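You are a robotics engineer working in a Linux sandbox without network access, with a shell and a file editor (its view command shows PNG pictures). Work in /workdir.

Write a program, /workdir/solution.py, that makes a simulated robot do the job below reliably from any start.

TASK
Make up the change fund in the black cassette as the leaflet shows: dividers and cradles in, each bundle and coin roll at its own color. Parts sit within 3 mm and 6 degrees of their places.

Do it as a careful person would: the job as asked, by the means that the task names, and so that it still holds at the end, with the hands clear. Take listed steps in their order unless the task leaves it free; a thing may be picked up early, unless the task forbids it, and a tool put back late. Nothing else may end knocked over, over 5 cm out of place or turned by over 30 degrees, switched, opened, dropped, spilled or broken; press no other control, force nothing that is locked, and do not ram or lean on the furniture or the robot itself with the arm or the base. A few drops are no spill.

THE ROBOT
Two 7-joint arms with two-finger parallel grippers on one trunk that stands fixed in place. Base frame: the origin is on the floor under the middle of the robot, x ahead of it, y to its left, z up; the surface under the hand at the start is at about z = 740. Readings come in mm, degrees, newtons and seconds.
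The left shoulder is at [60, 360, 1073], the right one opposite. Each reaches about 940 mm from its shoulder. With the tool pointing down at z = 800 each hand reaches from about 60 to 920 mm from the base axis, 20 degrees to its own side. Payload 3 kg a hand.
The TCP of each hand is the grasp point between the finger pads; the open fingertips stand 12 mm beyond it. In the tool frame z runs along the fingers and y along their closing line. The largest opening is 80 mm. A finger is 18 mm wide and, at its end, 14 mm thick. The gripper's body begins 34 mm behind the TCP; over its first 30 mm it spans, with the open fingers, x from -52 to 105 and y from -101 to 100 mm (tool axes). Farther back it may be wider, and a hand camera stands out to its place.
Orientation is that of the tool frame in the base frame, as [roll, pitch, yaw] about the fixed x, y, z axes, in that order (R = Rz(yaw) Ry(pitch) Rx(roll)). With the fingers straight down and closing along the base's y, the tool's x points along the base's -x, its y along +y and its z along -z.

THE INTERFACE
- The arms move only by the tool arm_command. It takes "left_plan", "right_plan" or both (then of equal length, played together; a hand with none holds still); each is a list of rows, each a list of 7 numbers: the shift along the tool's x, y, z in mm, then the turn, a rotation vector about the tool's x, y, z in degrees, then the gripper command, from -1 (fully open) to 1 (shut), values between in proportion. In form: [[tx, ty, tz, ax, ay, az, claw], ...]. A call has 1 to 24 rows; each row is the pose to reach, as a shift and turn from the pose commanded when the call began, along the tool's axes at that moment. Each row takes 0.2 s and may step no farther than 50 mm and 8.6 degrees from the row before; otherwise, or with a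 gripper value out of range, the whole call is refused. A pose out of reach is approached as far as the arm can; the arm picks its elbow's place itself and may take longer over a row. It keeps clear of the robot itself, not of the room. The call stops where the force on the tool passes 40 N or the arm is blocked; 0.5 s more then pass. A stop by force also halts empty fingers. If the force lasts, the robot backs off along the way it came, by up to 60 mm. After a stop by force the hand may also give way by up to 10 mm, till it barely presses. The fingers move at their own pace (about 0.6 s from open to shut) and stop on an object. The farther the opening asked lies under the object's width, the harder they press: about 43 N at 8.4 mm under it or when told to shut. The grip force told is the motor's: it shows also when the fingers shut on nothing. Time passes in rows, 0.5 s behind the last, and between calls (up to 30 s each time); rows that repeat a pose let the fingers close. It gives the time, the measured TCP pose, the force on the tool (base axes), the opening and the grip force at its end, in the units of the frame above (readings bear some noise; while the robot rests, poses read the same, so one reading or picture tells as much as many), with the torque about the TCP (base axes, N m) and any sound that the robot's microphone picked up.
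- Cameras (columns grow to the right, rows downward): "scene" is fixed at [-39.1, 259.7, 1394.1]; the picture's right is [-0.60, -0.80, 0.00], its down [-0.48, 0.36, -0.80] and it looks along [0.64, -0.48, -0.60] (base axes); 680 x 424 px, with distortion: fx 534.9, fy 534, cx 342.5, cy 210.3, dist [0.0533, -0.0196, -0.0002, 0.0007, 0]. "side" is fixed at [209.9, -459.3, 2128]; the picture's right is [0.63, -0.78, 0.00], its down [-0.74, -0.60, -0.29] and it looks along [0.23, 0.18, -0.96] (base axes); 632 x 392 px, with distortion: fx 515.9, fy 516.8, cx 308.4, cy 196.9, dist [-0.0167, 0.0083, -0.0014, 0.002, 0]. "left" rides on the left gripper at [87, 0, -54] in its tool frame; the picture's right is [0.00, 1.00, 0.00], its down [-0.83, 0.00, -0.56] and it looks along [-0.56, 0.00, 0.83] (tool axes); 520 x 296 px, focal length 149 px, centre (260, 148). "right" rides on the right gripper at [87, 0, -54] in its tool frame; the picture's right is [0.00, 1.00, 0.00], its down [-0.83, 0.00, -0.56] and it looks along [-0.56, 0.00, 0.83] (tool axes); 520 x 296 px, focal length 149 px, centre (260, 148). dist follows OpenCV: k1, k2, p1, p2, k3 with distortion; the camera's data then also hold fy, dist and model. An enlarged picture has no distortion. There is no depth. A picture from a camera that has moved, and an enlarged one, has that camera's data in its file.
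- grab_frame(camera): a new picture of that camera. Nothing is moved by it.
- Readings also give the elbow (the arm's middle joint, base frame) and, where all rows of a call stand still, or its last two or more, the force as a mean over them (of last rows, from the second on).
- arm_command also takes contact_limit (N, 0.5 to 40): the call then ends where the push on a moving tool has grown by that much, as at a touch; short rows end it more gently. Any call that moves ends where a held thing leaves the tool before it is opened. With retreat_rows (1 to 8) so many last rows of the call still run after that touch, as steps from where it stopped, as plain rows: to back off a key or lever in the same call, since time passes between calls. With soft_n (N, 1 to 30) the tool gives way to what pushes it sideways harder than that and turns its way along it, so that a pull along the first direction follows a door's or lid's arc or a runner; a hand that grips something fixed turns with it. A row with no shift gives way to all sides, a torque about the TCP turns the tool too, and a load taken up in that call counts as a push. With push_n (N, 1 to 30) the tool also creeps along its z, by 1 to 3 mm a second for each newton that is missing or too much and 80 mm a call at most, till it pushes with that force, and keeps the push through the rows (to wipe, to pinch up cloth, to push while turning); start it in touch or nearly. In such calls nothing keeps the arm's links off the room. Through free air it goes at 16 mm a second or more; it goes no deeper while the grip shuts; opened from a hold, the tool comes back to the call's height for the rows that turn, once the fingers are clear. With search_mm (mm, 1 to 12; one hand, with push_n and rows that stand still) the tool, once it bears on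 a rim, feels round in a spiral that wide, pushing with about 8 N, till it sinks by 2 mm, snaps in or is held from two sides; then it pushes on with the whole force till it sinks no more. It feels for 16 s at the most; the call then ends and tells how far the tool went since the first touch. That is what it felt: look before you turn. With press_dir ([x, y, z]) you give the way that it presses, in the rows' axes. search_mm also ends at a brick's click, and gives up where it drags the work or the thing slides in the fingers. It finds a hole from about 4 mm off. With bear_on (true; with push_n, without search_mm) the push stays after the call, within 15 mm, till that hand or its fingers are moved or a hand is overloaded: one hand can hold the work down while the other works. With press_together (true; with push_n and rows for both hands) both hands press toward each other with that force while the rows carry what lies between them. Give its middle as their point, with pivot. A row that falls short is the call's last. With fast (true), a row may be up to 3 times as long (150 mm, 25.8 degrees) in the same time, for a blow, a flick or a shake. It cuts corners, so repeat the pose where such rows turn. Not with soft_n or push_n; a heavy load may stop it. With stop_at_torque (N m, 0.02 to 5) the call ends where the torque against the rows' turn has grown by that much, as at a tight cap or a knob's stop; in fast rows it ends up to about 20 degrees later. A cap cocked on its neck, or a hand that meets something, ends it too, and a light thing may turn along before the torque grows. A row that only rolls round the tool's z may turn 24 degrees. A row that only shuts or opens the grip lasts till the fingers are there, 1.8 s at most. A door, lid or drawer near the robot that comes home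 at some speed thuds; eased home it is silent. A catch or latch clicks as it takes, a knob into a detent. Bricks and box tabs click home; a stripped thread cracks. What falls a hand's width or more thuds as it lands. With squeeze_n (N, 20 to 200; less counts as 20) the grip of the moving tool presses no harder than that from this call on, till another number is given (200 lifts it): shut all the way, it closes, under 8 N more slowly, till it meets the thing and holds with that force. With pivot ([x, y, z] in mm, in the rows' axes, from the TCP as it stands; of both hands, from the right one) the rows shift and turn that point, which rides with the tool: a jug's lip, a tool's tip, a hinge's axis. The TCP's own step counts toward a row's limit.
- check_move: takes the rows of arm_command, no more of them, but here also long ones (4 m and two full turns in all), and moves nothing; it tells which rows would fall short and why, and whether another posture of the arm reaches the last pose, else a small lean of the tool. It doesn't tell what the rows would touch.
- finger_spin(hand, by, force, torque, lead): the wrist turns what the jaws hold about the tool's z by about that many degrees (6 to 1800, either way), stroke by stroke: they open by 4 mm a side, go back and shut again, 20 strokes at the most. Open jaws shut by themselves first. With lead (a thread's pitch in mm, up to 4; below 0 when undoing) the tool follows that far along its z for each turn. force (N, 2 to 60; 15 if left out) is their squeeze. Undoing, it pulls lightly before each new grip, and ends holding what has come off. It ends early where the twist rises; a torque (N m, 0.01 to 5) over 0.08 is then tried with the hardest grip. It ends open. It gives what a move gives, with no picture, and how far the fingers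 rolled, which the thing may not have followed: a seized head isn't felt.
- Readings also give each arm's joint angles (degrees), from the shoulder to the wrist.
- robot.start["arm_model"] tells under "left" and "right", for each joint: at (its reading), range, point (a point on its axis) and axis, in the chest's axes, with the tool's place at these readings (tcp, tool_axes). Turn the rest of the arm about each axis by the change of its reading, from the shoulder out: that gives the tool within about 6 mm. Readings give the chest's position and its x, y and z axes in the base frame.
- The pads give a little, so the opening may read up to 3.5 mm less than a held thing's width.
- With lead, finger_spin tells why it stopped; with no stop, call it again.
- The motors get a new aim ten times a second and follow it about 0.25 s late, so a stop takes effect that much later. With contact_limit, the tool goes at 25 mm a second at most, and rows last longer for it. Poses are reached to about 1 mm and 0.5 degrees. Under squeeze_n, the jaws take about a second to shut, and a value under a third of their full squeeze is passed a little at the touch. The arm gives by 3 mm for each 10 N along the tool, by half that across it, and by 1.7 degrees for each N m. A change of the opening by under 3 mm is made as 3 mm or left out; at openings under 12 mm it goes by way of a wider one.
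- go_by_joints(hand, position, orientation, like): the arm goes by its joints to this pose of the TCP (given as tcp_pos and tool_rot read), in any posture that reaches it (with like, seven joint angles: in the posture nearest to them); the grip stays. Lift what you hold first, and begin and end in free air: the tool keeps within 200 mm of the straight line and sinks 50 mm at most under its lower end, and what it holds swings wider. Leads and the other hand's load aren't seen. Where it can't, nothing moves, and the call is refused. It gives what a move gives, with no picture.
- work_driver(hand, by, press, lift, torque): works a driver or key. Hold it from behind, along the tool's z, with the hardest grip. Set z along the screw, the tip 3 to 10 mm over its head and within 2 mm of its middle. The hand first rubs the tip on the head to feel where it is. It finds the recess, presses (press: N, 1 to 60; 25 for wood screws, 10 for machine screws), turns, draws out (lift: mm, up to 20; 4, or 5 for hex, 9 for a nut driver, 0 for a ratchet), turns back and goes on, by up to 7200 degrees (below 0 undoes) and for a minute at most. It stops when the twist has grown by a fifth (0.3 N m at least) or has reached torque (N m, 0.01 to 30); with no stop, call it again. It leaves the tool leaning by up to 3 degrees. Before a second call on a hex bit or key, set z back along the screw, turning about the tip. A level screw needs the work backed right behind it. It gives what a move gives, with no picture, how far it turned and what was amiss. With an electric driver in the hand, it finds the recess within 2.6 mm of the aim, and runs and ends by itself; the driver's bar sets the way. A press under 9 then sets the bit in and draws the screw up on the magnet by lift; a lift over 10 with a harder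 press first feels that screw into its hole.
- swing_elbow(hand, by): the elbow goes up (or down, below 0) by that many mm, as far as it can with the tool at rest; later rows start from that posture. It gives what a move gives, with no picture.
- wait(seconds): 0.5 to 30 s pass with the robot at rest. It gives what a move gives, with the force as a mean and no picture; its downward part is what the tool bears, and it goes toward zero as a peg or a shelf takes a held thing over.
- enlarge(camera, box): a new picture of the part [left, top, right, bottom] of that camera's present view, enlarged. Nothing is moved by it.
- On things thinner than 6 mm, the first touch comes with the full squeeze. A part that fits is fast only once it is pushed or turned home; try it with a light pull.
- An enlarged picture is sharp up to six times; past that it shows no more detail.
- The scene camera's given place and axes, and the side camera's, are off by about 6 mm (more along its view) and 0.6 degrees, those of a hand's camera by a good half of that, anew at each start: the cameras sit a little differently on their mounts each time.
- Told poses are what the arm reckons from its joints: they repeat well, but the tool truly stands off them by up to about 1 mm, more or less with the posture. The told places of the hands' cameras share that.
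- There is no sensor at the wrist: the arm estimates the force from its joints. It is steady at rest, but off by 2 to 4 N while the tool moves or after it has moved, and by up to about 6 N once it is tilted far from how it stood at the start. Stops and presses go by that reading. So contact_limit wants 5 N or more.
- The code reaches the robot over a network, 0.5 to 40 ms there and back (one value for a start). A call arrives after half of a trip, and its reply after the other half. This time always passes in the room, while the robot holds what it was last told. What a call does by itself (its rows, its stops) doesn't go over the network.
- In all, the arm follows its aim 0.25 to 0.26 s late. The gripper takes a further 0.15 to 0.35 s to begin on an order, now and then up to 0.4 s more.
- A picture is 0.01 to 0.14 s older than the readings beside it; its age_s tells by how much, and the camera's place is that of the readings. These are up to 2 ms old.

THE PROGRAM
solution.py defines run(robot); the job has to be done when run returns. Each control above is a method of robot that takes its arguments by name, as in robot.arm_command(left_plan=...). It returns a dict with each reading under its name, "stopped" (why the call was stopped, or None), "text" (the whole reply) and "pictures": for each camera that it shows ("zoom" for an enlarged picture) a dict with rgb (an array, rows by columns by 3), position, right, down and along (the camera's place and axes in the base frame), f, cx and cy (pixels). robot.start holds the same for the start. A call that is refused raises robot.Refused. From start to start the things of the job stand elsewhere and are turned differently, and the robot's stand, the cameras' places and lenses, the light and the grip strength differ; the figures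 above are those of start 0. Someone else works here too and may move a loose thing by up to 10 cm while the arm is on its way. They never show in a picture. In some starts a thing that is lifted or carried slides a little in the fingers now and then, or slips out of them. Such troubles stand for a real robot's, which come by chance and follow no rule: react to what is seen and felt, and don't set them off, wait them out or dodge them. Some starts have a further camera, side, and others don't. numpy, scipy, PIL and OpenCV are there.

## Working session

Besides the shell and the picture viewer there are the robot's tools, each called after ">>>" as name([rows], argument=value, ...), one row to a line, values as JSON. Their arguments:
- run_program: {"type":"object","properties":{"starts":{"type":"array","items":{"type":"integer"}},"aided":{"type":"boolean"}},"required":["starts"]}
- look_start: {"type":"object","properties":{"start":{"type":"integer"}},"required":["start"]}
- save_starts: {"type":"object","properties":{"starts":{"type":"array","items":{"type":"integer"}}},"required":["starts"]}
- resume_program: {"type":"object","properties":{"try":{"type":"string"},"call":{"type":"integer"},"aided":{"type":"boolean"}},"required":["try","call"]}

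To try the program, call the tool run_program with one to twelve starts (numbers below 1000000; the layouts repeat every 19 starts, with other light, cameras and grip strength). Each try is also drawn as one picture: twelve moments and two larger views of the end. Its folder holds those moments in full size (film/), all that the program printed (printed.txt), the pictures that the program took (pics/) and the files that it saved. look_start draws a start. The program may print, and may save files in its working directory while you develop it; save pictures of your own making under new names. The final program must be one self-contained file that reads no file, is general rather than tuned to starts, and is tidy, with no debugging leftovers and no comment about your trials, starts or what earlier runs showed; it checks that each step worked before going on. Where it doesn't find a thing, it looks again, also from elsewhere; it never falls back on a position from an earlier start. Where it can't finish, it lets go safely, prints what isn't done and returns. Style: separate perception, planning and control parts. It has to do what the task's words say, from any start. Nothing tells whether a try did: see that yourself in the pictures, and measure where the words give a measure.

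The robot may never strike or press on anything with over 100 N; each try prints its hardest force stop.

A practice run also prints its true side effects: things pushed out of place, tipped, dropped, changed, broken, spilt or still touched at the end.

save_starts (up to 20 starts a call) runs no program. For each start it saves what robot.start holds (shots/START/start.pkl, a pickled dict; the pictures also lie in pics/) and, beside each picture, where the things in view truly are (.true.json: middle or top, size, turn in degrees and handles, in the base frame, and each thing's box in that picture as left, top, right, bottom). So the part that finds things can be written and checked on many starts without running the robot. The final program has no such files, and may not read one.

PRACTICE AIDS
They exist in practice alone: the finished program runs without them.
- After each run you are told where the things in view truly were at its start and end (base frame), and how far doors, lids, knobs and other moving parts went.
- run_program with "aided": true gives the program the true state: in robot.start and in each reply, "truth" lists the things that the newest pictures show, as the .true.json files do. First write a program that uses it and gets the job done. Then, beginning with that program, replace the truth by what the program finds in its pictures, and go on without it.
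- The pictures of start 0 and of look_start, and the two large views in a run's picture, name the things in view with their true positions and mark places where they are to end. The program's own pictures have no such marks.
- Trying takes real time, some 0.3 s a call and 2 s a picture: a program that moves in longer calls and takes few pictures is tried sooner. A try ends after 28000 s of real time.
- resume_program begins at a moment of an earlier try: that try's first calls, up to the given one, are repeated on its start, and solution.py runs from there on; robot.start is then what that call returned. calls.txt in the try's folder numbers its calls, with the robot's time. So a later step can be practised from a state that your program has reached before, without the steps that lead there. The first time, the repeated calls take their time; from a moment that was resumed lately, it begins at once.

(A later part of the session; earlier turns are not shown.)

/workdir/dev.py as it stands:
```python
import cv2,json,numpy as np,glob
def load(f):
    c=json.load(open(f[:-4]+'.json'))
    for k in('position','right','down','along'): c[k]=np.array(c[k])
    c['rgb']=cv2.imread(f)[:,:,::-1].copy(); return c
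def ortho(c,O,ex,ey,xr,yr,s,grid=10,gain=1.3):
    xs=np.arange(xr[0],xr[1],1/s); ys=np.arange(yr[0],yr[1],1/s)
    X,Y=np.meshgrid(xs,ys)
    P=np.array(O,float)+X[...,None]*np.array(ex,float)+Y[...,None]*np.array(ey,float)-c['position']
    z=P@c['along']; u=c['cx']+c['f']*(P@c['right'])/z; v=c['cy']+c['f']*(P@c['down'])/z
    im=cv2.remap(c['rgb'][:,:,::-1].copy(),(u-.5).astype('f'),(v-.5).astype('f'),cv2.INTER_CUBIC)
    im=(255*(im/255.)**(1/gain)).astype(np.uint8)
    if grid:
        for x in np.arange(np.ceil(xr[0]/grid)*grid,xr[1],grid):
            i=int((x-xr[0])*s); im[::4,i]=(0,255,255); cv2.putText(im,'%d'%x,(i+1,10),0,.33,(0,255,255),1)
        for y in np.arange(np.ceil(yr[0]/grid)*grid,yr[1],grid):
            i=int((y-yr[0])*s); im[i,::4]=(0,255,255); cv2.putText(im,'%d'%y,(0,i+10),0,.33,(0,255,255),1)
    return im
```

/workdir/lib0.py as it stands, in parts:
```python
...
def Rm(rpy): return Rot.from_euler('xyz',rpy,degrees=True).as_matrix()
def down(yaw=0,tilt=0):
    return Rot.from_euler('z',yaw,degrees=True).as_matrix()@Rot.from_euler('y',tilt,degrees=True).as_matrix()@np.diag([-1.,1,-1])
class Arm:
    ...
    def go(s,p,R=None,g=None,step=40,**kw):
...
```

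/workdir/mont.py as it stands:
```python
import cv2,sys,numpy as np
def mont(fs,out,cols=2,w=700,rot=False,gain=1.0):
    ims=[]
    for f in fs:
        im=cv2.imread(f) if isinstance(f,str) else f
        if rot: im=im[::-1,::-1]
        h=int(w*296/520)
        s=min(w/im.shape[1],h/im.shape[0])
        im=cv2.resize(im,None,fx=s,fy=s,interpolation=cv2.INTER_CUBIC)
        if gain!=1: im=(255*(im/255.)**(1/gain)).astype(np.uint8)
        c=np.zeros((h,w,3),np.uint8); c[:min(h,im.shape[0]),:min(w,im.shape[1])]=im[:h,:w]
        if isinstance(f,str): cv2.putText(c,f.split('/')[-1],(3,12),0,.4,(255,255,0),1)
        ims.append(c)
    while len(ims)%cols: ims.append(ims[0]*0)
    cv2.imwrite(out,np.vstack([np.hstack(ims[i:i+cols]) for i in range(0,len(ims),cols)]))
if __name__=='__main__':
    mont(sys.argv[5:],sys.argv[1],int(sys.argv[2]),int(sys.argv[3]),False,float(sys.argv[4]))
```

View /workdir/v/a.png

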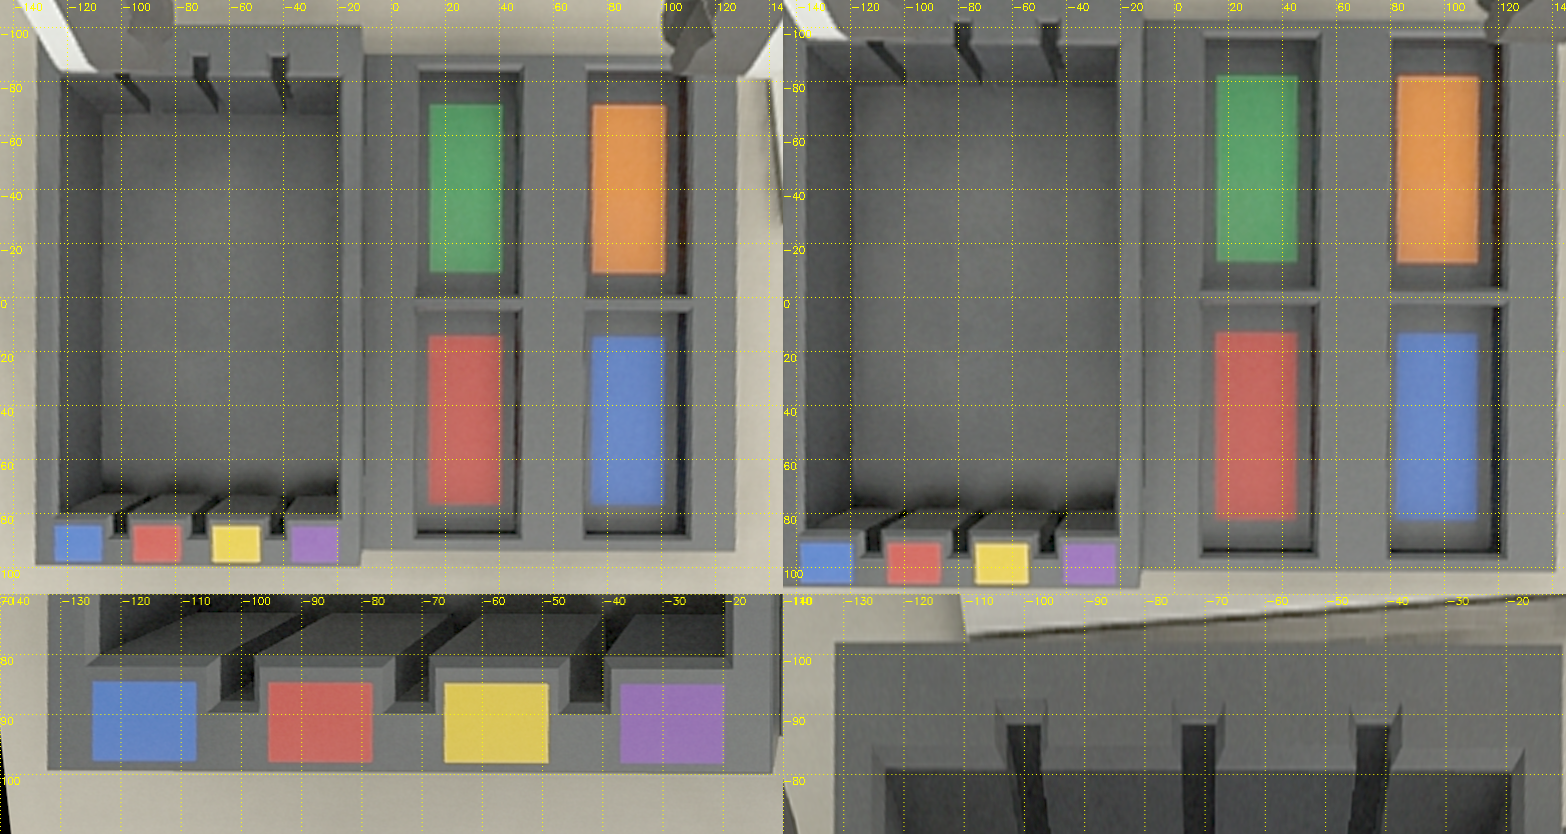

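```bash
cd /workdir; cat > meas.py <<'E'
from dev import *
from scipy.optimize import least_squares
from scipy.spatial.transform import Rotation as Rot
from scipy.ndimage import map_coordinates, gaussian_filter1d
def campose(c,he):
    R0=np.column_stack([c['right'],c['down'],c['along']]); u,_,vt=np.linalg.svd(R0); R0=u@vt
    return R0@Rot.from_rotvec(he[3:6],degrees=True).as_matrix(), c['position']+R0@he[:3]
def project(c,he,P):
    R,p=campose(c,he); d=(P-p)@R
    return np.stack([c['cx']-.5+c['f']*d[...,0]/d[...,2],c['cy']-.5+c['f']*d[...,1]/d[...,2]],-1),d[...,2]
def hidden(P,eye,boxes,m=0.4):
    h=np.zeros(len(P),bool); d=eye-P; d[np.abs(d)<1e-9]=1e-9
    for lo,hi in boxes:
        t0=(np.array(lo)+m-P)/d; t1=(np.array(hi)-m-P)/d
        a=np.minimum(t0,t1).max(1); b=np.maximum(t0,t1).min(1)
        h|=(a<b)&(b>0)&(a<1)
    return h
def fingers_hide(c,P,op=80):
    R0=np.column_stack([c['right'],c['down'],c['along']])
    M=np.array([[0,1,0],[-.829,0,-.559],[-.559,0,.829]]).T
    Rt=R0@M.T; pt=c['position']-Rt@np.array([87,0,-54.])
    Q=(P-pt)@Rt; h=op/2
    bx=[([-14,h-5,-40],[14,h+30,17]),([-14,-h-30,-40],[14,-h+5,17]),([-30,-110,-100],[26,110,-32])]
    return hidden(Q,np.array([87,0,-54.]),bx)
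def rect(x0,x1,y0,y1,z):
    p=[(x0,y0,z),(x1,y0,z),(x1,y1,z),(x0,y1,z)]; return [(p[i],p[(i+1)%4]) for i in range(4)]
def associate(c,he,E,boxes,Rw,tw,rng,thr=4,sp=3.):
    ids=[];P=[];D=[]
    for i,(a,b) in enumerate(E):
        L=np.linalg.norm(b-a); n=max(2,min(14,int(L/sp))); t=(np.arange(n)+.5)/n; t=(t*(L-2*min(1,L/4))+min(1,L/4))/L
        P.append(a+t[:,None]*(b-a)); D.append(np.tile((b-a)/L,(n,1))); ids+= [i]*n
    P=np.vstack(P);D=np.vstack(D);ids=np.array(ids)
    R,p=campose(c,he); ok=~hidden(P,(p-tw)@Rw,boxes)
    W=P@Rw.T+tw; ok&=~fingers_hide(c,W)
    uv,z=project(c,he,W); uv2,_=project(c,he,W+D@Rw.T*.1)
    H,Wd=c['rgb'].shape[:2]; ok&=(z>10)&(uv[:,0]>8)&(uv[:,0]<Wd-9)&(uv[:,1]>8)&(uv[:,1]<H-9)
    t=uv2-uv; t/=np.linalg.norm(t,axis=1)[:,None]; n=np.stack([-t[:,1],t[:,0]],1)
    uv,t,n,ids,z=uv[ok],t[ok],n[ok],ids[ok],z[ok]
    if not len(uv): return ids,uv
    rp=np.maximum(1.5,rng*c['f']/z); K=int(rp.max()*2)+8; s=np.arange(-K,K+1)*.5
    q=uv[:,None,None]+s[None,:,None,None]*n[:,None,None]+np.arange(-2,3)[None,None,:,None]*t[:,None,None]
    im=cv2.remap(c['rgb'].astype('f'),q[...,0].reshape(len(uv),-1).astype('f'),q[...,1].reshape(len(uv),-1).astype('f'),cv2.INTER_CUBIC,borderMode=cv2.BORDER_REPLICATE).reshape(len(uv),len(s),5,3).mean(2)
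    g=np.linalg.norm(gaussian_filter1d(im,1.4,axis=1,order=1),axis=2)*2
    pk=(g>=np.roll(g,1,1))&(g>np.roll(g,-1,1))&(np.abs(s)[None]<=rp[:,None])&(g>thr)
    sc=np.where(pk,np.sqrt(g)*np.exp(-(s[None]/rp[:,None])**2),0); k=sc.argmax(1); r=np.arange(len(uv)); good=sc[r,k]>0
    k=np.clip(k,1,len(s)-2); a,b,cc=g[r,k-1],g[r,k],g[r,k+1]; off=s[k]+.5*.5*(a-cc)/(a-2*b+cc-1e-9)
    return ids[good],(uv+off[:,None]*n)[good]
def solve(views,model,par,free,he,hefree,sched,thr=4,verbose=True):
    par=dict(par); he=np.array(he,float)
    def pose(p): return Rot.from_euler('xyz',[p.get('rx',0),p.get('ry',0),p['yaw']],degrees=True).as_matrix(),np.array([p['X'],p['Y'],p['Z']])
    for it,(rng,fr) in enumerate(sched):
        fr=['X','Y','yaw']+(free if fr else [])
        E,bx=model(par); E=np.array(E,float); Rw,tw=pose(par)
        obs=[associate(c,he,E,bx,Rw,tw,rng,thr) for c in views]
        keys=sorted({tuple(c['position'].round(0)) for c in views}); 
        def res(x):
            p=dict(par); p.update(zip(fr,x)); h=he+(x[len(fr):len(fr)+6] if hefree else 0)
            E=np.array(model(p)[0],float); Rw,tw=pose(p); E=E@Rw.T+tw; out=[]
            off=x[len(fr)+6:].reshape(-1,3)
            for c,(ids,pts) in zip(views,obs):
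                if not len(ids): continue
                R,pp=campose(c,h); pp=pp+off[keys.index(tuple(c['position'].round(0)))]
                d=(E-pp)@R; nrm=np.cross(d[:,0],d[:,1]); nrm/=np.linalg.norm(nrm[:,:2],axis=1)[:,None]
                ray=np.column_stack([pts[:,0]-c['cx']+.5,pts[:,1]-c['cy']+.5,np.full(len(pts),c['f'])])
                out.append((nrm[ids]*ray).sum(1)*min(1,500/c['f']))
            out.append(off.ravel()*.7); out.append(x[len(fr):len(fr)+6]*.01); out.append((x[:len(fr)]-x0[:len(fr)])*.05)
            return np.concatenate(out)
        x0=np.array([par[k] for k in fr]+[0]*(6+3*len(keys)),float)
        r=least_squares(res,x0,loss='soft_l1' if rng>1 else 'cauchy',f_scale=.4,max_nfev=12)
        par.update(zip(fr,r.x)); 
        if hefree: he=he+r.x[len(fr):len(fr)+6]
        if verbose: print(rng,len(r.fun),'med',np.median(np.abs(r.fun)).round(3),he.round(2))
    if verbose: print('offs',r.x[len(fr)+6:].reshape(-1,3).round(2).tolist())
    print({k:round(float(v),2) for k,v in par.items()})
    return par,he,r.x[len(fr)+6:].reshape(-1,3),keys
def draw(c,he,model,par,offs=None,s=2):
    E,bx=model(par); E=np.array(E,float); Rw=Rot.from_euler('xyz',[par.get('rx',0),par.get('ry',0),par['yaw']],degrees=True).as_matrix(); tw=np.array([par['X'],par['Y'],par['Z']])
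    if offs: tw=tw-offs[0][offs[1].index(tuple(c['position'].round(0)))]
    im=cv2.resize((255*(c['rgb'][:,:,::-1]/255.)**.7).astype(np.uint8),None,fx=s,fy=s,interpolation=cv2.INTER_CUBIC)
    R,p=campose(c,he)
    for a,b in E:
        P=a+np.linspace(0,1,int(np.linalg.norm(b-a)*c['f']/600)+3)[:,None]*(b-a); P=P[~hidden(P,(p-tw)@Rw,bx)]
        for u,v in (project(c,he,P@Rw.T+tw)[0]+.5)*s:
            if 0<u<im.shape[1]-1 and 0<v<im.shape[0]-1: im[int(v-.5):int(v-.5)+2,int(u-.5):int(u-.5)+2]=(0,255,255)
    return im
E
cat > m_cas.py <<'E'
from meas import *
from mont import mont
d='runs/004_start3/pics/'
V=[load(f) for f in sorted(glob.glob(d+'*zoom.png')) if int(f.split('/')[-1][:3])<=44]
def model(p,fine=True):
    g=type('o',(),p); E=[]
    for xc in (g.px,-g.px):
        for yc in (g.py1,g.py2):
            E+=rect(xc-g.pl,xc+g.pl,yc-g.pw,yc+g.pw,g.pz)
    for i in range(4):
        yc=g.by+(i-1.5)*g.bp; E+=rect(g.fx0,g.fx1,yc-g.fw,yc+g.fw,g.fz)
    E+=rect(-g.L,g.L,g.yb,135,42)[:1]+[((g.L,g.yb,42),(g.L,135,42)),((-g.L,135,42),(g.L,135,42)),((-g.L,g.y2,g.zt),(g.L,g.y2,g.zt)),((g.L,g.y2,g.zt),(g.L,g.yb,g.zt)),((-g.L,g.y2,0),(-g.L,135,0)),((-g.L,g.y2,0),(g.L,g.y2,0)),((-g.L,135,0),(g.L,135,0)),((-g.L,g.y2,g.zt),(-g.L,g.yb,g.zt)),((-g.L,g.yb,42),(-g.L,135,42))]
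    B=[([-100,g.yb,0],[100,g.by-g.iw,40]),([-100,g.by+g.iw,0],[100,135,40]),([-100,g.yb,0],[-g.sx,135,42]),([g.sx,g.yb,0],[100,135,42]),([-100,-135,0],[100,135,5]),([-100,g.yb,0],[100,g.by-g.iw-2,42]),([-100,g.by+g.iw+2,0],[100,135,42])]
    ys=[g.by-g.iw]+[g.by+(i-1)*g.sp+s*g.sw for i in range(3) for s in(-1,1)]+[g.by+g.iw]
    for i in range(4): B+=[([g.il,ys[2*i],0],[100,ys[2*i+1],38]),([-100,ys[2*i],0],[-g.il,ys[2*i+1],38])]
    ys=[-135,g.py2-g.kw,g.py2+g.kw,g.py1-g.kw,g.py1+g.kw,g.yb]
    for i in range(3): B+=[([-100,ys[2*i],0],[100,ys[2*i+1],g.kz])]
    B+=[([-100,-135,0],[-g.px-g.kl,20,g.kz]),([g.px+g.kl,-135,0],[100,20,g.kz]),([g.kl-g.px,-135,0],[g.px-g.kl,20,g.kz])]
    if FINE:
      for sg in (1,-1):
        for i in range(3):
            yc=g.by+(i-1)*g.sp
            for s in(-1,1):
                E+=[((sg*g.il,yc+s*g.sw,g.fl+1),(sg*g.il,yc+s*g.sw,g.cz-1)),((sg*(g.il+1),yc+s*g.sw,g.cz),(sg*g.sx,yc+s*g.sw,g.cz))]
            E+=[((sg*g.sx,yc-g.sw,g.cz),(sg*g.sx,yc+g.sw,g.cz))]
        ys=[g.by-g.iw]+[g.by+(i-1)*g.sp+s*g.sw for i in range(3) for s in(-1,1)]+[g.by+g.iw]
        for i in range(4): E+=[((sg*g.il,ys[2*i],g.cz),(sg*g.il,ys[2*i+1],g.cz)),((sg*g.il,ys[2*i],g.fl),(sg*g.il,ys[2*i+1],g.fl))]
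        E+=[((-g.il,g.by+sg*g.iw,g.cz),(g.il,g.by+sg*g.iw,g.cz)),((-g.il,g.by+sg*g.iw,g.fl),(g.il,g.by+sg*g.iw,g.fl))]
      for xc in (g.px,-g.px):
        for yc in (g.py1,g.py2): E+=rect(xc-g.kl,xc+g.kl,yc-g.kw,yc+g.kw,g.kz)
    return E,B
par=dict(X=625,Y=-130,Z=740,yaw=0,rx=0,ry=0,px=48,py1=-31,py2=-99,pl=35,pw=15,pz=6,by=73,bp=29,fx0=-98,fx1=-85,fw=8.7,fz=42.2,L=100,yb=12,y2=-135,zt=18,iw=52,il=81,sx=88.5,sp=29,sw=2.8,cz=39,fl=5,kw=20.5,kl=45.5,kz=16)
FINE=False
base=['Z','rx','ry','px','py1','py2','pl','pw','pz','by','bp','fx0','fx1','fw','fz','L','yb','y2','zt']
par,he,*o=solve(V,model,par,base,np.zeros(6),True,[(5,0),(3,1),(2,1),(1,1),(.7,1)])
FINE=True
par,he,*o=solve(V,model,par,base+['iw','il','sx','sp','sw','cz','fl','kw','kl','kz'],he,True,[(1.5,1),(1,1),(.7,1),(.5,1)],thr=1.5)
mont([draw(V[i],he,model,par,o) for i in (2,3,20,21)],'v/a.png',2,780,True)
E
time python3 m_cas.py
```

```text
5 2991 med 0.924 [-1.73  0.82  1.88  0.43  1.11 -0.69]
3 2964 med 0.174 [ 3.93  0.39 -3.03  0.22  0.02 -0.23]
2 3295 med 0.109 [ 4.09  0.05 -2.3   0.14 -0.02 -0.18]
1 3251 med 0.089 [ 3.7  -0.2  -0.78  0.09  0.06 -0.26]
0.7 3291 med 0.087 [ 3.56 -0.22 -0.35  0.08  0.09 -0.29]
offs [[0.22, -0.12, 0.29], [0.07, 0.37, -0.47], [-0.19, 0.08, -0.05], [0.06, -0.27, 0.34], [-0.04, -0.01, -0.18], [-0.12, 0.01, 0.01]]
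{'X': 624.9, 'Y': -129.0, 'Z': 739.9, 'yaw': 0.1, 'rx': -0.04, 'ry': -0.02, 'px': 48.76, 'py1': -27.98, 'py2': -96.39, 'pl': 35.32, 'pw': 15.19, 'pz': 12.74, 'by': 74.64, 'bp': 29.18, 'fx0': -98.6, 'fx1': -85.4, 'fw': 8.62, 'fz': 42.82, 'L': 100.56, 'yb': 14.26, 'y2': -136.63, 'zt': 21.9, 'iw': 52.0, 'il': 81.0, 'sx': 88.5, 'sp': 29.0, 'sw': 2.8, 'cz': 39.0, 'fl': 5.0, 'kw': 20.5, 'kl': 45.5, 'kz': 16.0}
1.5 7722 med 0.205 [ 4.03 -0.27 -5.45  0.05 -0.01 -0.11]
1 7085 med 0.134 [ 3.85 -0.14 -3.98  0.06  0.02 -0.15]
0.7 7087 med 0.126 [ 3.67 -0.31 -1.92  0.05  0.05 -0.21]
0.5 7211 med 0.117 [ 3.82 -0.32 -0.9   0.07  0.03 -0.18]
offs [[0.2, -0.14, 0.34], [0.24, 0.41, -0.49], [-0.28, 0.09, -0.04], [-0.03, -0.42, 0.32], [-0.04, 0.02, -0.17], [-0.1, 0.03, -0.01]]
{'X': 624.85, 'Y': -128.62, 'Z': 739.84, 'yaw': -0.03, 'rx': -0.05, 'ry': 0.0, 'px': 48.9, 'py1': -28.42, 'py2': -97.02, 'pl': 35.41, 'pw': 15.24, 'pz': 12.63, 'by': 74.46, 'bp': 29.25, 'fx0': -98.89, 'fx1': -85.66, 'fw': 8.66, 'fz': 42.82, 'L': 100.85, 'yb': 13.94, 'y2': -137.33, 'zt': 21.8, 'iw': 52.39, 'il': 81.65, 'sx': 89.29, 'sp': 29.24, 'sw': 2.86, 'cz': 41.04, 'fl': 4.03, 'kw': 20.54, 'kl': 46.08, 'kz': 12.58}
real	0m23.922s
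user	0m26.039s
sys	0m0.460s
```

```bash
cd /workdir; sed -i "s/^par=dict.*/par=dict(X=625,Y=-130,Z=740,yaw=0,rx=0,ry=0,px=48.5,py1=-27.5,py2=-95.5,pl=35,pw=15,pz=12.2,by=75,bp=29,fx0=-98,fx1=-85,fw=8.5,fz=42.2,L=100,yb=15,y2=-135,zt=22,iw=52,il=81,sx=88.5,sp=29,sw=2.8,cz=40,fl=4,kw=20.5,kl=45.5,kz=20)/; s/,'L','yb','y2','zt'/,'yb','zt'/; s/np.zeros(6),True,\[(5,0),(3,1),(2,1),(1,1),(.7,1)\]/[3.8,-.3,-2.5,.07,.03,-.2],True,[(2,0),(1.5,1),(1,1),(.7,1),(.7,1)]/; s/(1.5,1),(1,1),(.7,1),(.5,1)/(1,1),(.7,1),(.5,1),(.5,1)/" m_cas.py; python3 m_cas.py
```

```text
2 2994 med 0.312 [ 2.62 -1.57  0.48 -0.17  0.27 -0.51]
1.5 3281 med 0.093 [ 2.89 -0.59  0.85  0.06  0.21 -0.48]
1 3326 med 0.091 [ 3.5  -0.17  1.09  0.09  0.1  -0.31]
0.7 3310 med 0.088 [ 3.51 -0.19  1.1   0.09  0.09 -0.3 ]
0.7 3310 med 0.087 [ 3.51 -0.19  1.09  0.09  0.09 -0.3 ]
offs [[0.22, -0.09, 0.08], [-0.06, 0.01, -0.15], [-0.07, 0.11, -0.12], [0.0, 0.01, 0.26], [-0.03, 0.02, -0.15], [-0.04, -0.05, 0.11]]
{'X': 624.99, 'Y': -129.8, 'Z': 739.79, 'yaw': 0.1, 'rx': -0.05, 'ry': -0.01, 'px': 48.48, 'py1': -27.0, 'py2': -95.02, 'pl': 35.11, 'pw': 15.1, 'pz': 12.86, 'by': 75.02, 'bp': 29.01, 'fx0': -98.04, 'fx1': -84.92, 'fw': 8.57, 'fz': 42.77, 'L': 100.0, 'yb': 14.97, 'y2': -135.0, 'zt': 21.98, 'iw': 52.0, 'il': 81.0, 'sx': 88.5, 'sp': 29.0, 'sw': 2.8, 'cz': 40.0, 'fl': 4.0, 'kw': 20.5, 'kl': 45.5, 'kz': 20.0}
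1 7645 med 0.105 [ 3.72 -0.26  1.22  0.08  0.04 -0.21]
0.7 7631 med 0.103 [ 3.72 -0.29  1.21  0.07  0.04 -0.21]
0.5 7616 med 0.102 [ 3.72 -0.29  1.2   0.07  0.04 -0.21]
0.5 7618 med 0.102 [ 3.72 -0.29  1.21  0.07  0.04 -0.21]
offs [[0.19, -0.1, 0.07], [0.05, -0.04, -0.1], [-0.1, 0.13, -0.14], [-0.1, -0.01, 0.22], [-0.03, 0.05, -0.13], [-0.01, -0.02, 0.1]]
{'X': 624.98, 'Y': -129.79, 'Z': 739.69, 'yaw': -0.01, 'rx': -0.06, 'ry': 0.0, 'px': 48.48, 'py1': -27.04, 'py2': -95.02, 'pl': 35.11, 'pw': 15.1, 'pz': 12.82, 'by': 75.01, 'bp': 29.01, 'fx0': -98.06, 'fx1': -84.94, 'fw': 8.57, 'fz': 42.75, 'L': 100.0, 'yb': 14.96, 'y2': -135.0, 'zt': 21.95, 'iw': 51.96, 'il': 80.97, 'sx': 88.54, 'sp': 29.0, 'sw': 2.84, 'cz': 40.97, 'fl': 3.99, 'kw': 20.48, 'kl': 45.47, 'kz': 20.88}
```

View /workdir/v/a.png

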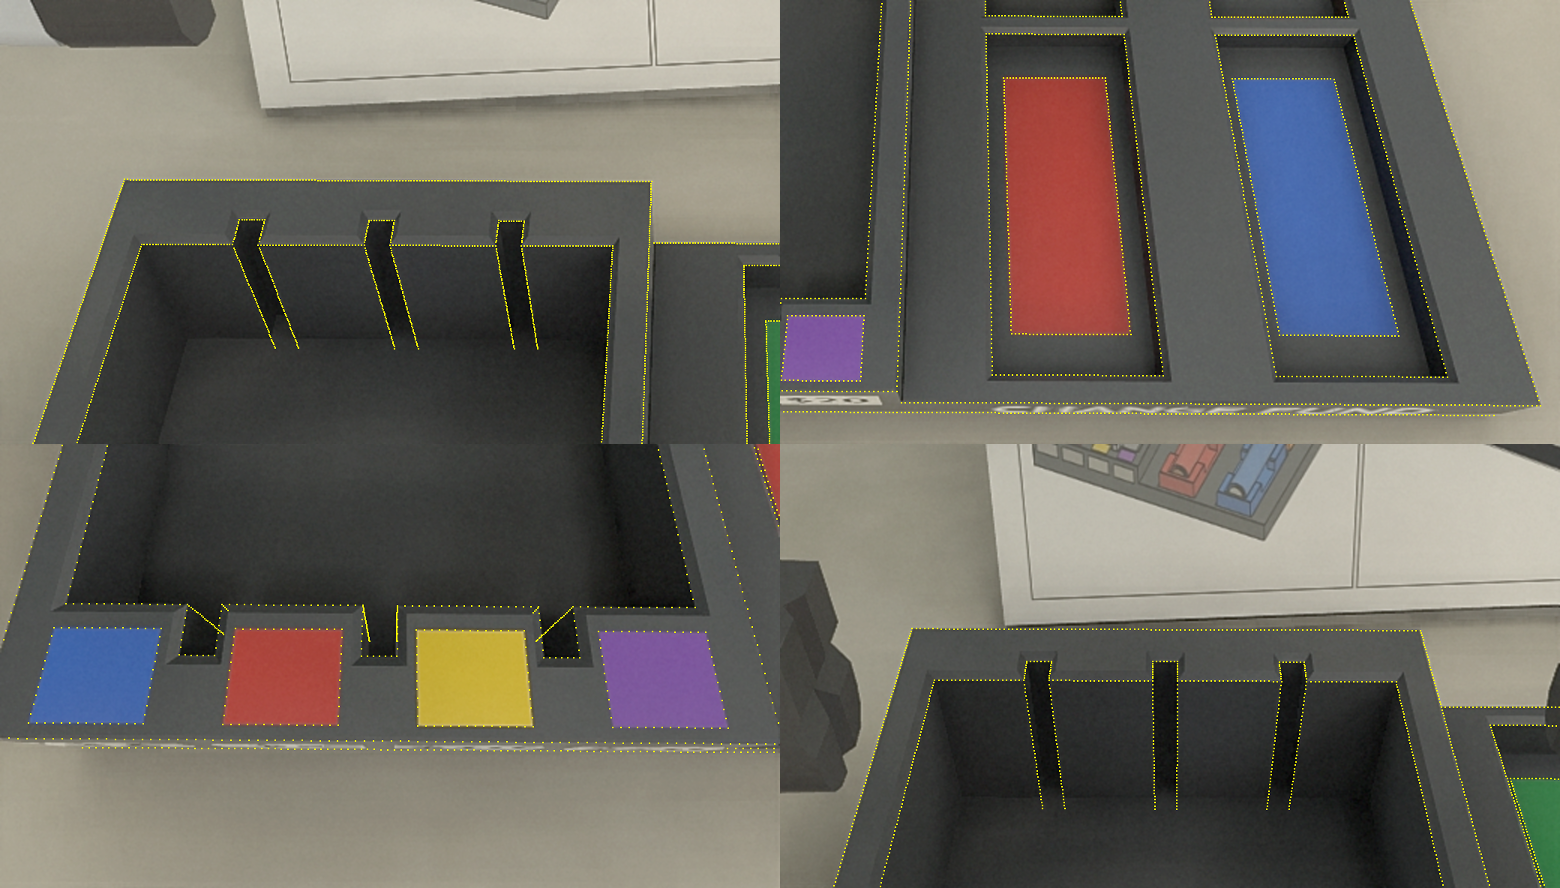

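```bash
cd /workdir; cat > m_rack.py <<'E'
from meas import *
from mont import mont
d='runs/004_start3/pics/'
V=[load(f) for f in sorted(glob.glob(d+'*zoom.png')) if int(f.split('/')[-1][:3])>=107]
def model(p):
    g=type('o',(),p); E=[];B=[([-60,-134,0],[60,134,20])]
    for i in range(4):
        y=i*g.pitch+p['dy%d'%i]; x=p['dx%d'%i]
        E+=rect(x-g.bl,x+g.bl,y-g.bw,y+g.bw,g.bz)+[((x+s*g.band,y-g.bw,g.bz),(x+s*g.band,y+g.bw,g.bz)) for s in(1,-1)]
        E+=[((x+s*g.bl,y+t*g.bw,5),(x+s*g.bl,y+t*g.bw,g.bz)) for s in(1,-1) for t in(1,-1)]
        E+=[((x+s*g.band,y+t*g.bw,20),(x+s*g.band,y+t*g.bw,g.bz)) for s in(1,-1) for t in(1,-1)]
        B+=[([x-g.bl,y-g.bw,5],[x+g.bl,y+g.bw,g.bz])]
    for i in range(1,4):
        y=-i*g.pitch
        B+=[([-g.dl,y-g.dw,5],[g.dl,y+g.dw,g.dz]),([-g.tl,y-g.tw,g.t0],[g.tl,y+g.tw,g.tz]),([-g.cl,y-g.cw,5],[g.cl,y+g.cw,g.top])]
        E+=rect(-g.dl,g.dl,y-g.dw,y+g.dw,g.dz)
        E+=[((s*g.dl,y+t*g.dw,g.d0),(s*g.dl,y+t*g.dw,g.dz)) for s in(1,-1) for t in(1,-1)]
        if FINE:
            E+=rect(-g.cl,g.cl,y-g.cw,y+g.cw,g.top)
            E+=[((s*g.tl,y+t*g.tw,g.t0),(s*g.tl,y+t*g.tw,g.tz)) for s in(1,-1) for t in(1,-1)]
            E+=[((s*g.tl,y+t*g.tw,g.tz),(s*g.dl,y+t*g.tw,g.tz)) for s in(1,-1) for t in(1,-1)]
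            E+=[((s*g.tl,y-g.tw,z),(s*g.tl,y+g.tw,z)) for s in(1,-1) for z in(g.tz,g.t0)]
    return E,B
par=dict(X=632,Y=209,Z=740,yaw=26,pitch=38,bl=78,bw=5.5,bz=71,band=22,dl=80,dw=6,dz=46.5,d0=5,cl=77.5,cw=3.5,top=49,tl=88,tw=2.5,tz=45,t0=6,**{'d%s%d'%(a,i):0 for a in'xy' for i in range(4)})
FINE=False
par,he,*o=solve(V,model,par,['Z'],np.zeros(6),True,[(5,0),(4,1),(3,1),(2,1)])
par,he,*o=solve(V,model,par,['Z','band','dz'],he,True,[(3,1),(2,1),(1,1)])
FINE=True
par,he,*o=solve(V,model,par,['Z','band','dz','dl','dw','bw','cl','cw','tl','tw','tz','t0','top']+['d%s%d'%(a,i) for a in'xy' for i in range(4)],he,True,[(1.5,1),(1,1),(.7,1),(.5,1)],thr=1.5)
mont([draw(V[i],he,model,par,o) for i in (1,2,3,4)],'v/a.png',2,780,True)
E
python3 m_rack.py
```

```text
5 1778 med 0.43 [-3.4   0.04 -3.38  0.02  0.4  -0.56]
4 1786 med 0.331 [-4.12  0.07 -3.62  0.06  0.49 -0.8 ]
3 1773 med 0.301 [-4.02  0.03 -3.62  0.07  0.46 -0.79]
2 1632 med 0.241 [-3.52 -0.05 -3.64  0.07  0.38 -0.65]
offs [[-0.0, -0.08, 0.23], [-0.06, 0.12, -0.05], [0.06, -0.04, -0.17]]
{'X': 631.63, 'Y': 208.08, 'Z': 739.75, 'yaw': 27.05, 'pitch': 38.0, 'bl': 78.0, 'bw': 5.5, 'bz': 71.0, 'band': 22.0, 'dl': 80.0, 'dw': 6.0, 'dz': 46.5, 'd0': 5.0, 'cl': 77.5, 'cw': 3.5, 'top': 49.0, 'tl': 88.0, 'tw': 2.5, 'tz': 45.0, 't0': 6.0, 'dx0': 0.0, 'dx1': 0.0, 'dx2': 0.0, 'dx3': 0.0, 'dy0': 0.0, 'dy1': 0.0, 'dy2': 0.0, 'dy3': 0.0}
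3 1780 med 0.221 [-4.66 -0.3  -3.37  0.03  0.6  -0.83]
2 1748 med 0.17 [-3.66 -0.5  -3.24 -0.01  0.42 -0.57]
1 1738 med 0.16 [-2.46 -0.57 -3.19 -0.03  0.22 -0.26]
offs [[0.04, -0.03, 0.06], [-0.08, 0.02, 0.05], [0.04, 0.01, -0.11]]
{'X': 631.59, 'Y': 208.48, 'Z': 739.59, 'yaw': 26.64, 'pitch': 38.0, 'bl': 78.0, 'bw': 5.5, 'bz': 71.0, 'band': 24.83, 'dl': 80.0, 'dw': 6.0, 'dz': 46.05, 'd0': 5.0, 'cl': 77.5, 'cw': 3.5, 'top': 49.0, 'tl': 88.0, 'tw': 2.5, 'tz': 45.0, 't0': 6.0, 'dx0': 0.0, 'dx1': 0.0, 'dx2': 0.0, 'dx3': 0.0, 'dy0': 0.0, 'dy1': 0.0, 'dy2': 0.0, 'dy3': 0.0}
1.5 2665 med 0.128 [-2.4  -0.65 -3.46 -0.04  0.22 -0.23]
1 2631 med 0.122 [-2.41 -0.64 -3.47 -0.05  0.23 -0.22]
0.7 2628 med 0.122 [-2.36 -0.63 -3.47 -0.05  0.22 -0.2 ]
0.5 2626 med 0.121 [-2.36 -0.6  -3.51 -0.05  0.22 -0.21]
offs [[0.03, 0.01, 0.05], [-0.03, -0.04, 0.11], [0.0, 0.03, -0.16]]
{'X': 631.5, 'Y': 208.38, 'Z': 739.7, 'yaw': 26.6, 'pitch': 38.0, 'bl': 78.0, 'bw': 5.39, 'bz': 71.0, 'band': 24.88, 'dl': 79.99, 'dw': 6.07, 'dz': 46.16, 'd0': 5.0, 'cl': 76.98, 'cw': 3.06, 'top': 49.25, 'tl': 87.98, 'tw': 2.53, 'tz': 44.77, 't0': 7.02, 'dx0': 0.1, 'dx1': 0.27, 'dx2': 0.26, 'dx3': 0.23, 'dy0': 0.04, 'dy1': 0.14, 'dy2': 0.24, 'dy3': 0.36}
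```

View /workdir/v/a.png

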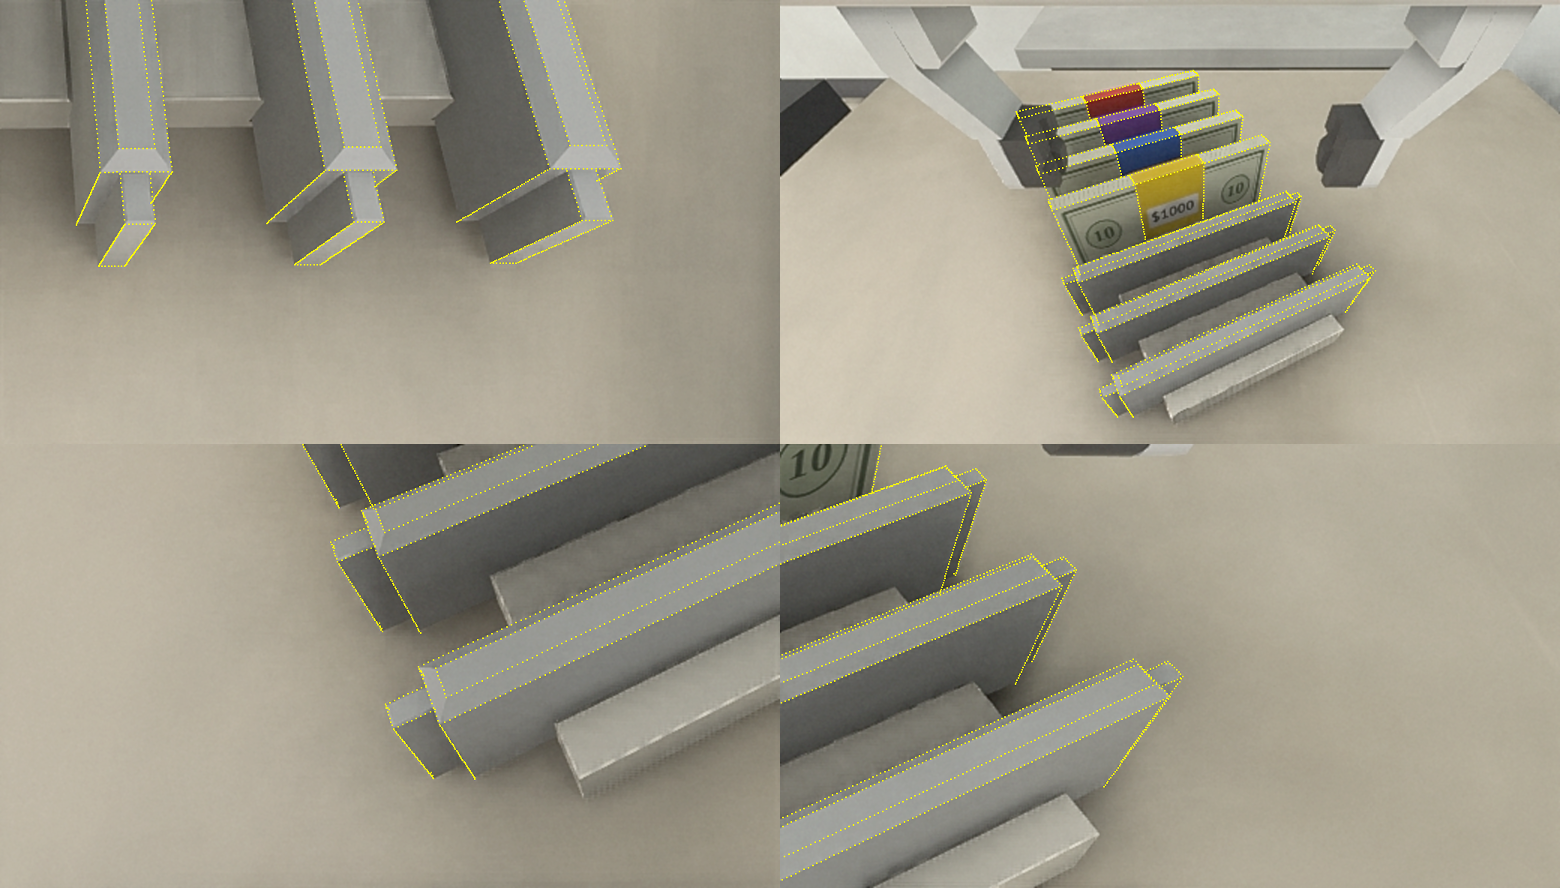

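```bash
cd /workdir; cat > m_cr.py <<'E'
from meas import *
from mont import mont
d='runs/004_start3/pics/'
he=[3.72,-0.29,1.21,0.07,0.04,-0.21]
def model(p):
    g=type('o',(),p); E=[]
    E+=rect(-g.L,g.L,-g.W,g.W,g.z0)+[((s*g.L,t*g.W,g.z0),(s*g.L,t*g.W,g.H)) for s in(1,-1) for t in(1,-1)]
    B=[([-g.L,-g.W,g.z0],[g.L,g.W,g.F])]
    for s in(1,-1):
        E+=[((s*g.L,-g.W,g.H),(s*g.L,g.W,g.H)),((s*g.il,-g.iw,g.cz),(s*g.il,g.iw,g.cz)),((s*g.il,-g.iw,g.F),(s*g.il,g.iw,g.F))]
        xs=sorted([s*g.il,s*g.L]); B+=[([xs[0],-g.W,g.z0],[xs[1],g.W,g.cz])]
        for t in(1,-1):
            E+=[((s*g.L,t*g.W,g.H),(s*(g.n+1.5),t*g.W,g.H)),((s*g.n,t*g.W,g.F),(s*g.n,t*g.W,g.cz)),((s*g.n,t*g.iw,g.F),(s*g.n,t*g.iw,g.cz)),((s*g.n,t*g.iw,g.cz),(s*g.n,t*g.W,g.cz)),((s*g.n,t*g.iw,g.F),(s*g.n,t*g.W,g.F)),((s*g.n,t*g.iw,g.cz),(s*g.il,t*g.iw,g.cz)),((s*g.n,t*g.iw,g.F),(s*g.il,t*g.iw,g.F))]
            xs=sorted([s*g.n,s*g.L]);ys=sorted([t*g.iw,t*g.W]); B+=[([xs[0],ys[0],g.z0],[xs[1],ys[1],g.cz])]
        E+=[((-g.n,s*g.W,g.F),(g.n,s*g.W,g.F))]
    return E,B
ims=[]
for name,X,Y,yaw,fs,iw,il in (('red',592,-392,7,['049','055'],10.3,37.5),('blue',427,-190,1,['060','065'],11.5,39),('orange',421,-423,96,['069'],13,36),('green',502,-567,56,['074','050'],9.5,35)):
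    V=[load(d+f+'_zoom.png') for f in fs]
    par=dict(X=X,Y=Y,Z=739.8,yaw=yaw,L=45,W=20,H=26,z0=0,F=14,cz=25,il=il,iw=iw,n=15)
    print(name)
    par,_,*o=solve(V,model,par,['F','il','iw','n'],he,False,[(2,0),(2,1),(1.5,1),(1,1),(.7,1)],thr=2,verbose=False)
    par,_,*o=solve(V,model,par,['F','il','iw','n','cz','z0','L','W'],he,False,[(1,1),(.7,1)],thr=2,verbose=False)
    ims.append(draw(V[0],he,model,par,o))
mont(ims,'v/a.png',2,780,True)
E
python3 m_cr.py
```

```text
red
{'X': 592.52, 'Y': -392.28, 'Z': 739.8, 'yaw': 6.88, 'L': 45.0, 'W': 20.0, 'H': 26.0, 'z0': 0.0, 'F': 14.6, 'cz': 25.0, 'il': 39.49, 'iw': 10.57, 'n': 16.0}
{'X': 592.42, 'Y': -392.35, 'Z': 739.8, 'yaw': 6.88, 'L': 44.94, 'W': 19.96, 'H': 26.0, 'z0': -0.71, 'F': 14.59, 'cz': 24.97, 'il': 39.43, 'iw': 10.55, 'n': 15.98}
blue
{'X': 427.03, 'Y': -189.75, 'Z': 739.8, 'yaw': 0.62, 'L': 45.0, 'W': 20.0, 'H': 26.0, 'z0': 0.0, 'F': 14.6, 'cz': 25.0, 'il': 40.47, 'iw': 11.68, 'n': 15.98}
{'X': 426.96, 'Y': -189.81, 'Z': 739.8, 'yaw': 0.62, 'L': 44.93, 'W': 19.98, 'H': 26.0, 'z0': 2.34, 'F': 14.66, 'cz': 25.09, 'il': 40.4, 'iw': 11.66, 'n': 15.96}
orange
{'X': 421.38, 'Y': -423.19, 'Z': 739.8, 'yaw': 96.45, 'L': 45.0, 'W': 20.0, 'H': 26.0, 'z0': 0.0, 'F': 14.61, 'cz': 25.0, 'il': 36.46, 'iw': 13.15, 'n': 15.97}
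{'X': 421.2, 'Y': -423.18, 'Z': 739.8, 'yaw': 96.44, 'L': 44.83, 'W': 20.01, 'H': 26.0, 'z0': 3.06, 'F': 14.59, 'cz': 24.98, 'il': 36.38, 'iw': 13.12, 'n': 15.94}
green
{'X': 502.12, 'Y': -566.66, 'Z': 739.8, 'yaw': 55.97, 'L': 45.0, 'W': 20.0, 'H': 26.0, 'z0': 0.0, 'F': 14.57, 'cz': 25.0, 'il': 35.45, 'iw': 9.98, 'n': 15.98}
{'X': 502.12, 'Y': -566.68, 'Z': 739.8, 'yaw': 55.98, 'L': 45.0, 'W': 19.99, 'H': 26.0, 'z0': -0.56, 'F': 14.6, 'cz': 25.04, 'il': 35.45, 'iw': 9.98, 'n': 15.98}
```

View /workdir/v/a.png

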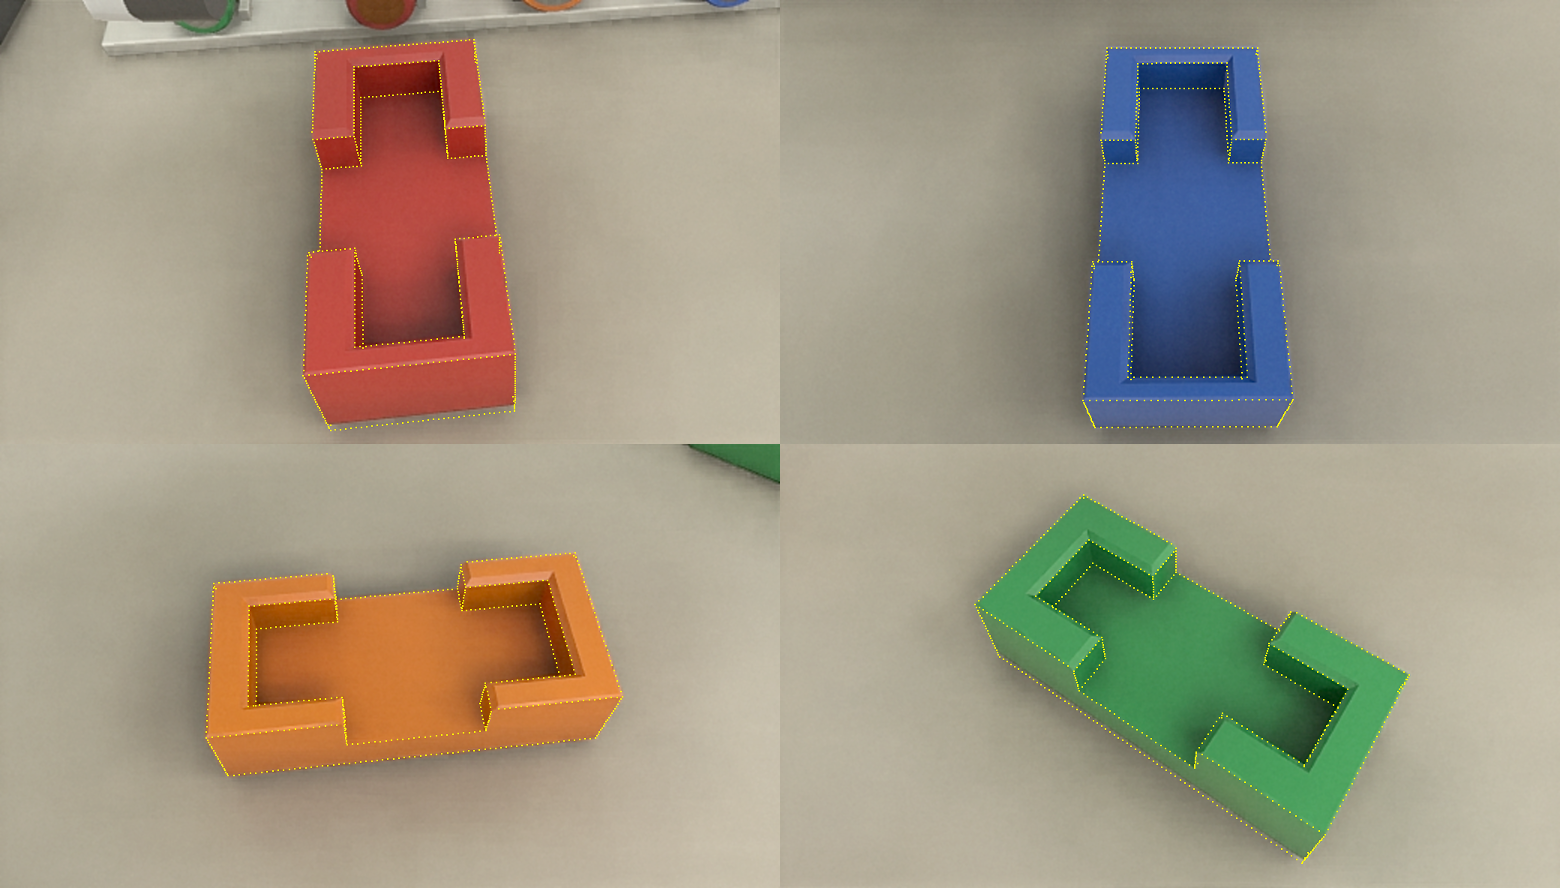

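```bash
cd /workdir; cat > solution.py <<E
$(cat lib0.py)
def run(robot):
    np.set_printoptions(precision=2,suppress=True)
    r=Arm(robot,'right'); l=Arm(robot,'left')
    r.go([450,-450,1000])
    st={}
    def rd(o): st['p']=np.array(o['left_tcp_pos']); st['R']=Rm(o['left_tool_rot']); st['f']=o['left_wrist_force']
    def err(p,R): return np.r_[st['p']-p,Rot.from_matrix(st['R']@R.T).as_rotvec(degrees=True)]
    def step(p,R,mode,n=1,**kw):
        d=st['R'].T@(p-st['p']); rv=Rot.from_matrix(st['R'].T@R).as_rotvec(degrees=True); v=np.r_[d,rv]
        n=int(max(n,np.ceil(np.linalg.norm(d)/40),np.ceil(np.linalg.norm(rv)/8)))
        rows=[v*(i+1)/n for i in range(n)]
        if mode=='lift': rows=[v+[0,0,-6,0,0,0],v+[0,0,-6,0,0,0],v+[0,0,-3,0,0,0],v]
        if mode=='dither': rows=[v+a*np.array([np.cos(k*2.2),np.sin(k*2.2),np.cos(k*2.9)*.5,0,0,.4*np.cos(k*3.1)]) for k,a in enumerate(np.linspace(1.5,0,8))]
        o=robot.arm_command(left_plan=[list(x)+[-1] for x in rows],**kw); rd(o); return o
    rd(robot.wait(seconds=.5))
    rng=np.random.default_rng(0)
    for mode in ('plain','lift','dither','plain','lift','dither'):
        step(np.array([600,150,950.]),down(15),'plain')
        p=np.array([625,-55,880.])+rng.normal(size=3)*[20,20,0]; R=down(0)
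        step(p+[0,0,25],R,'plain'); print(mode,'arrive',err(p+[0,0,25],R))
        step(p,R,'plain',3); print('  down',err(p,R))
        for k in range(4):
            step(p,R,mode); print('  corr',err(p,R),st['f'])
        rd(robot.wait(seconds=1)); print('  wait',err(p,R))
        for k in range(1,4):
            o=robot.arm_command(left_plan=[[0,0,2,0,0,0,-1],[0,0,4,0,0,0,-1]],contact_limit=8); rd(o); print('  sink',err(p-[0,0,4*k],R),o['stopped'],st['f'])
E
```

```text
(no output)
```

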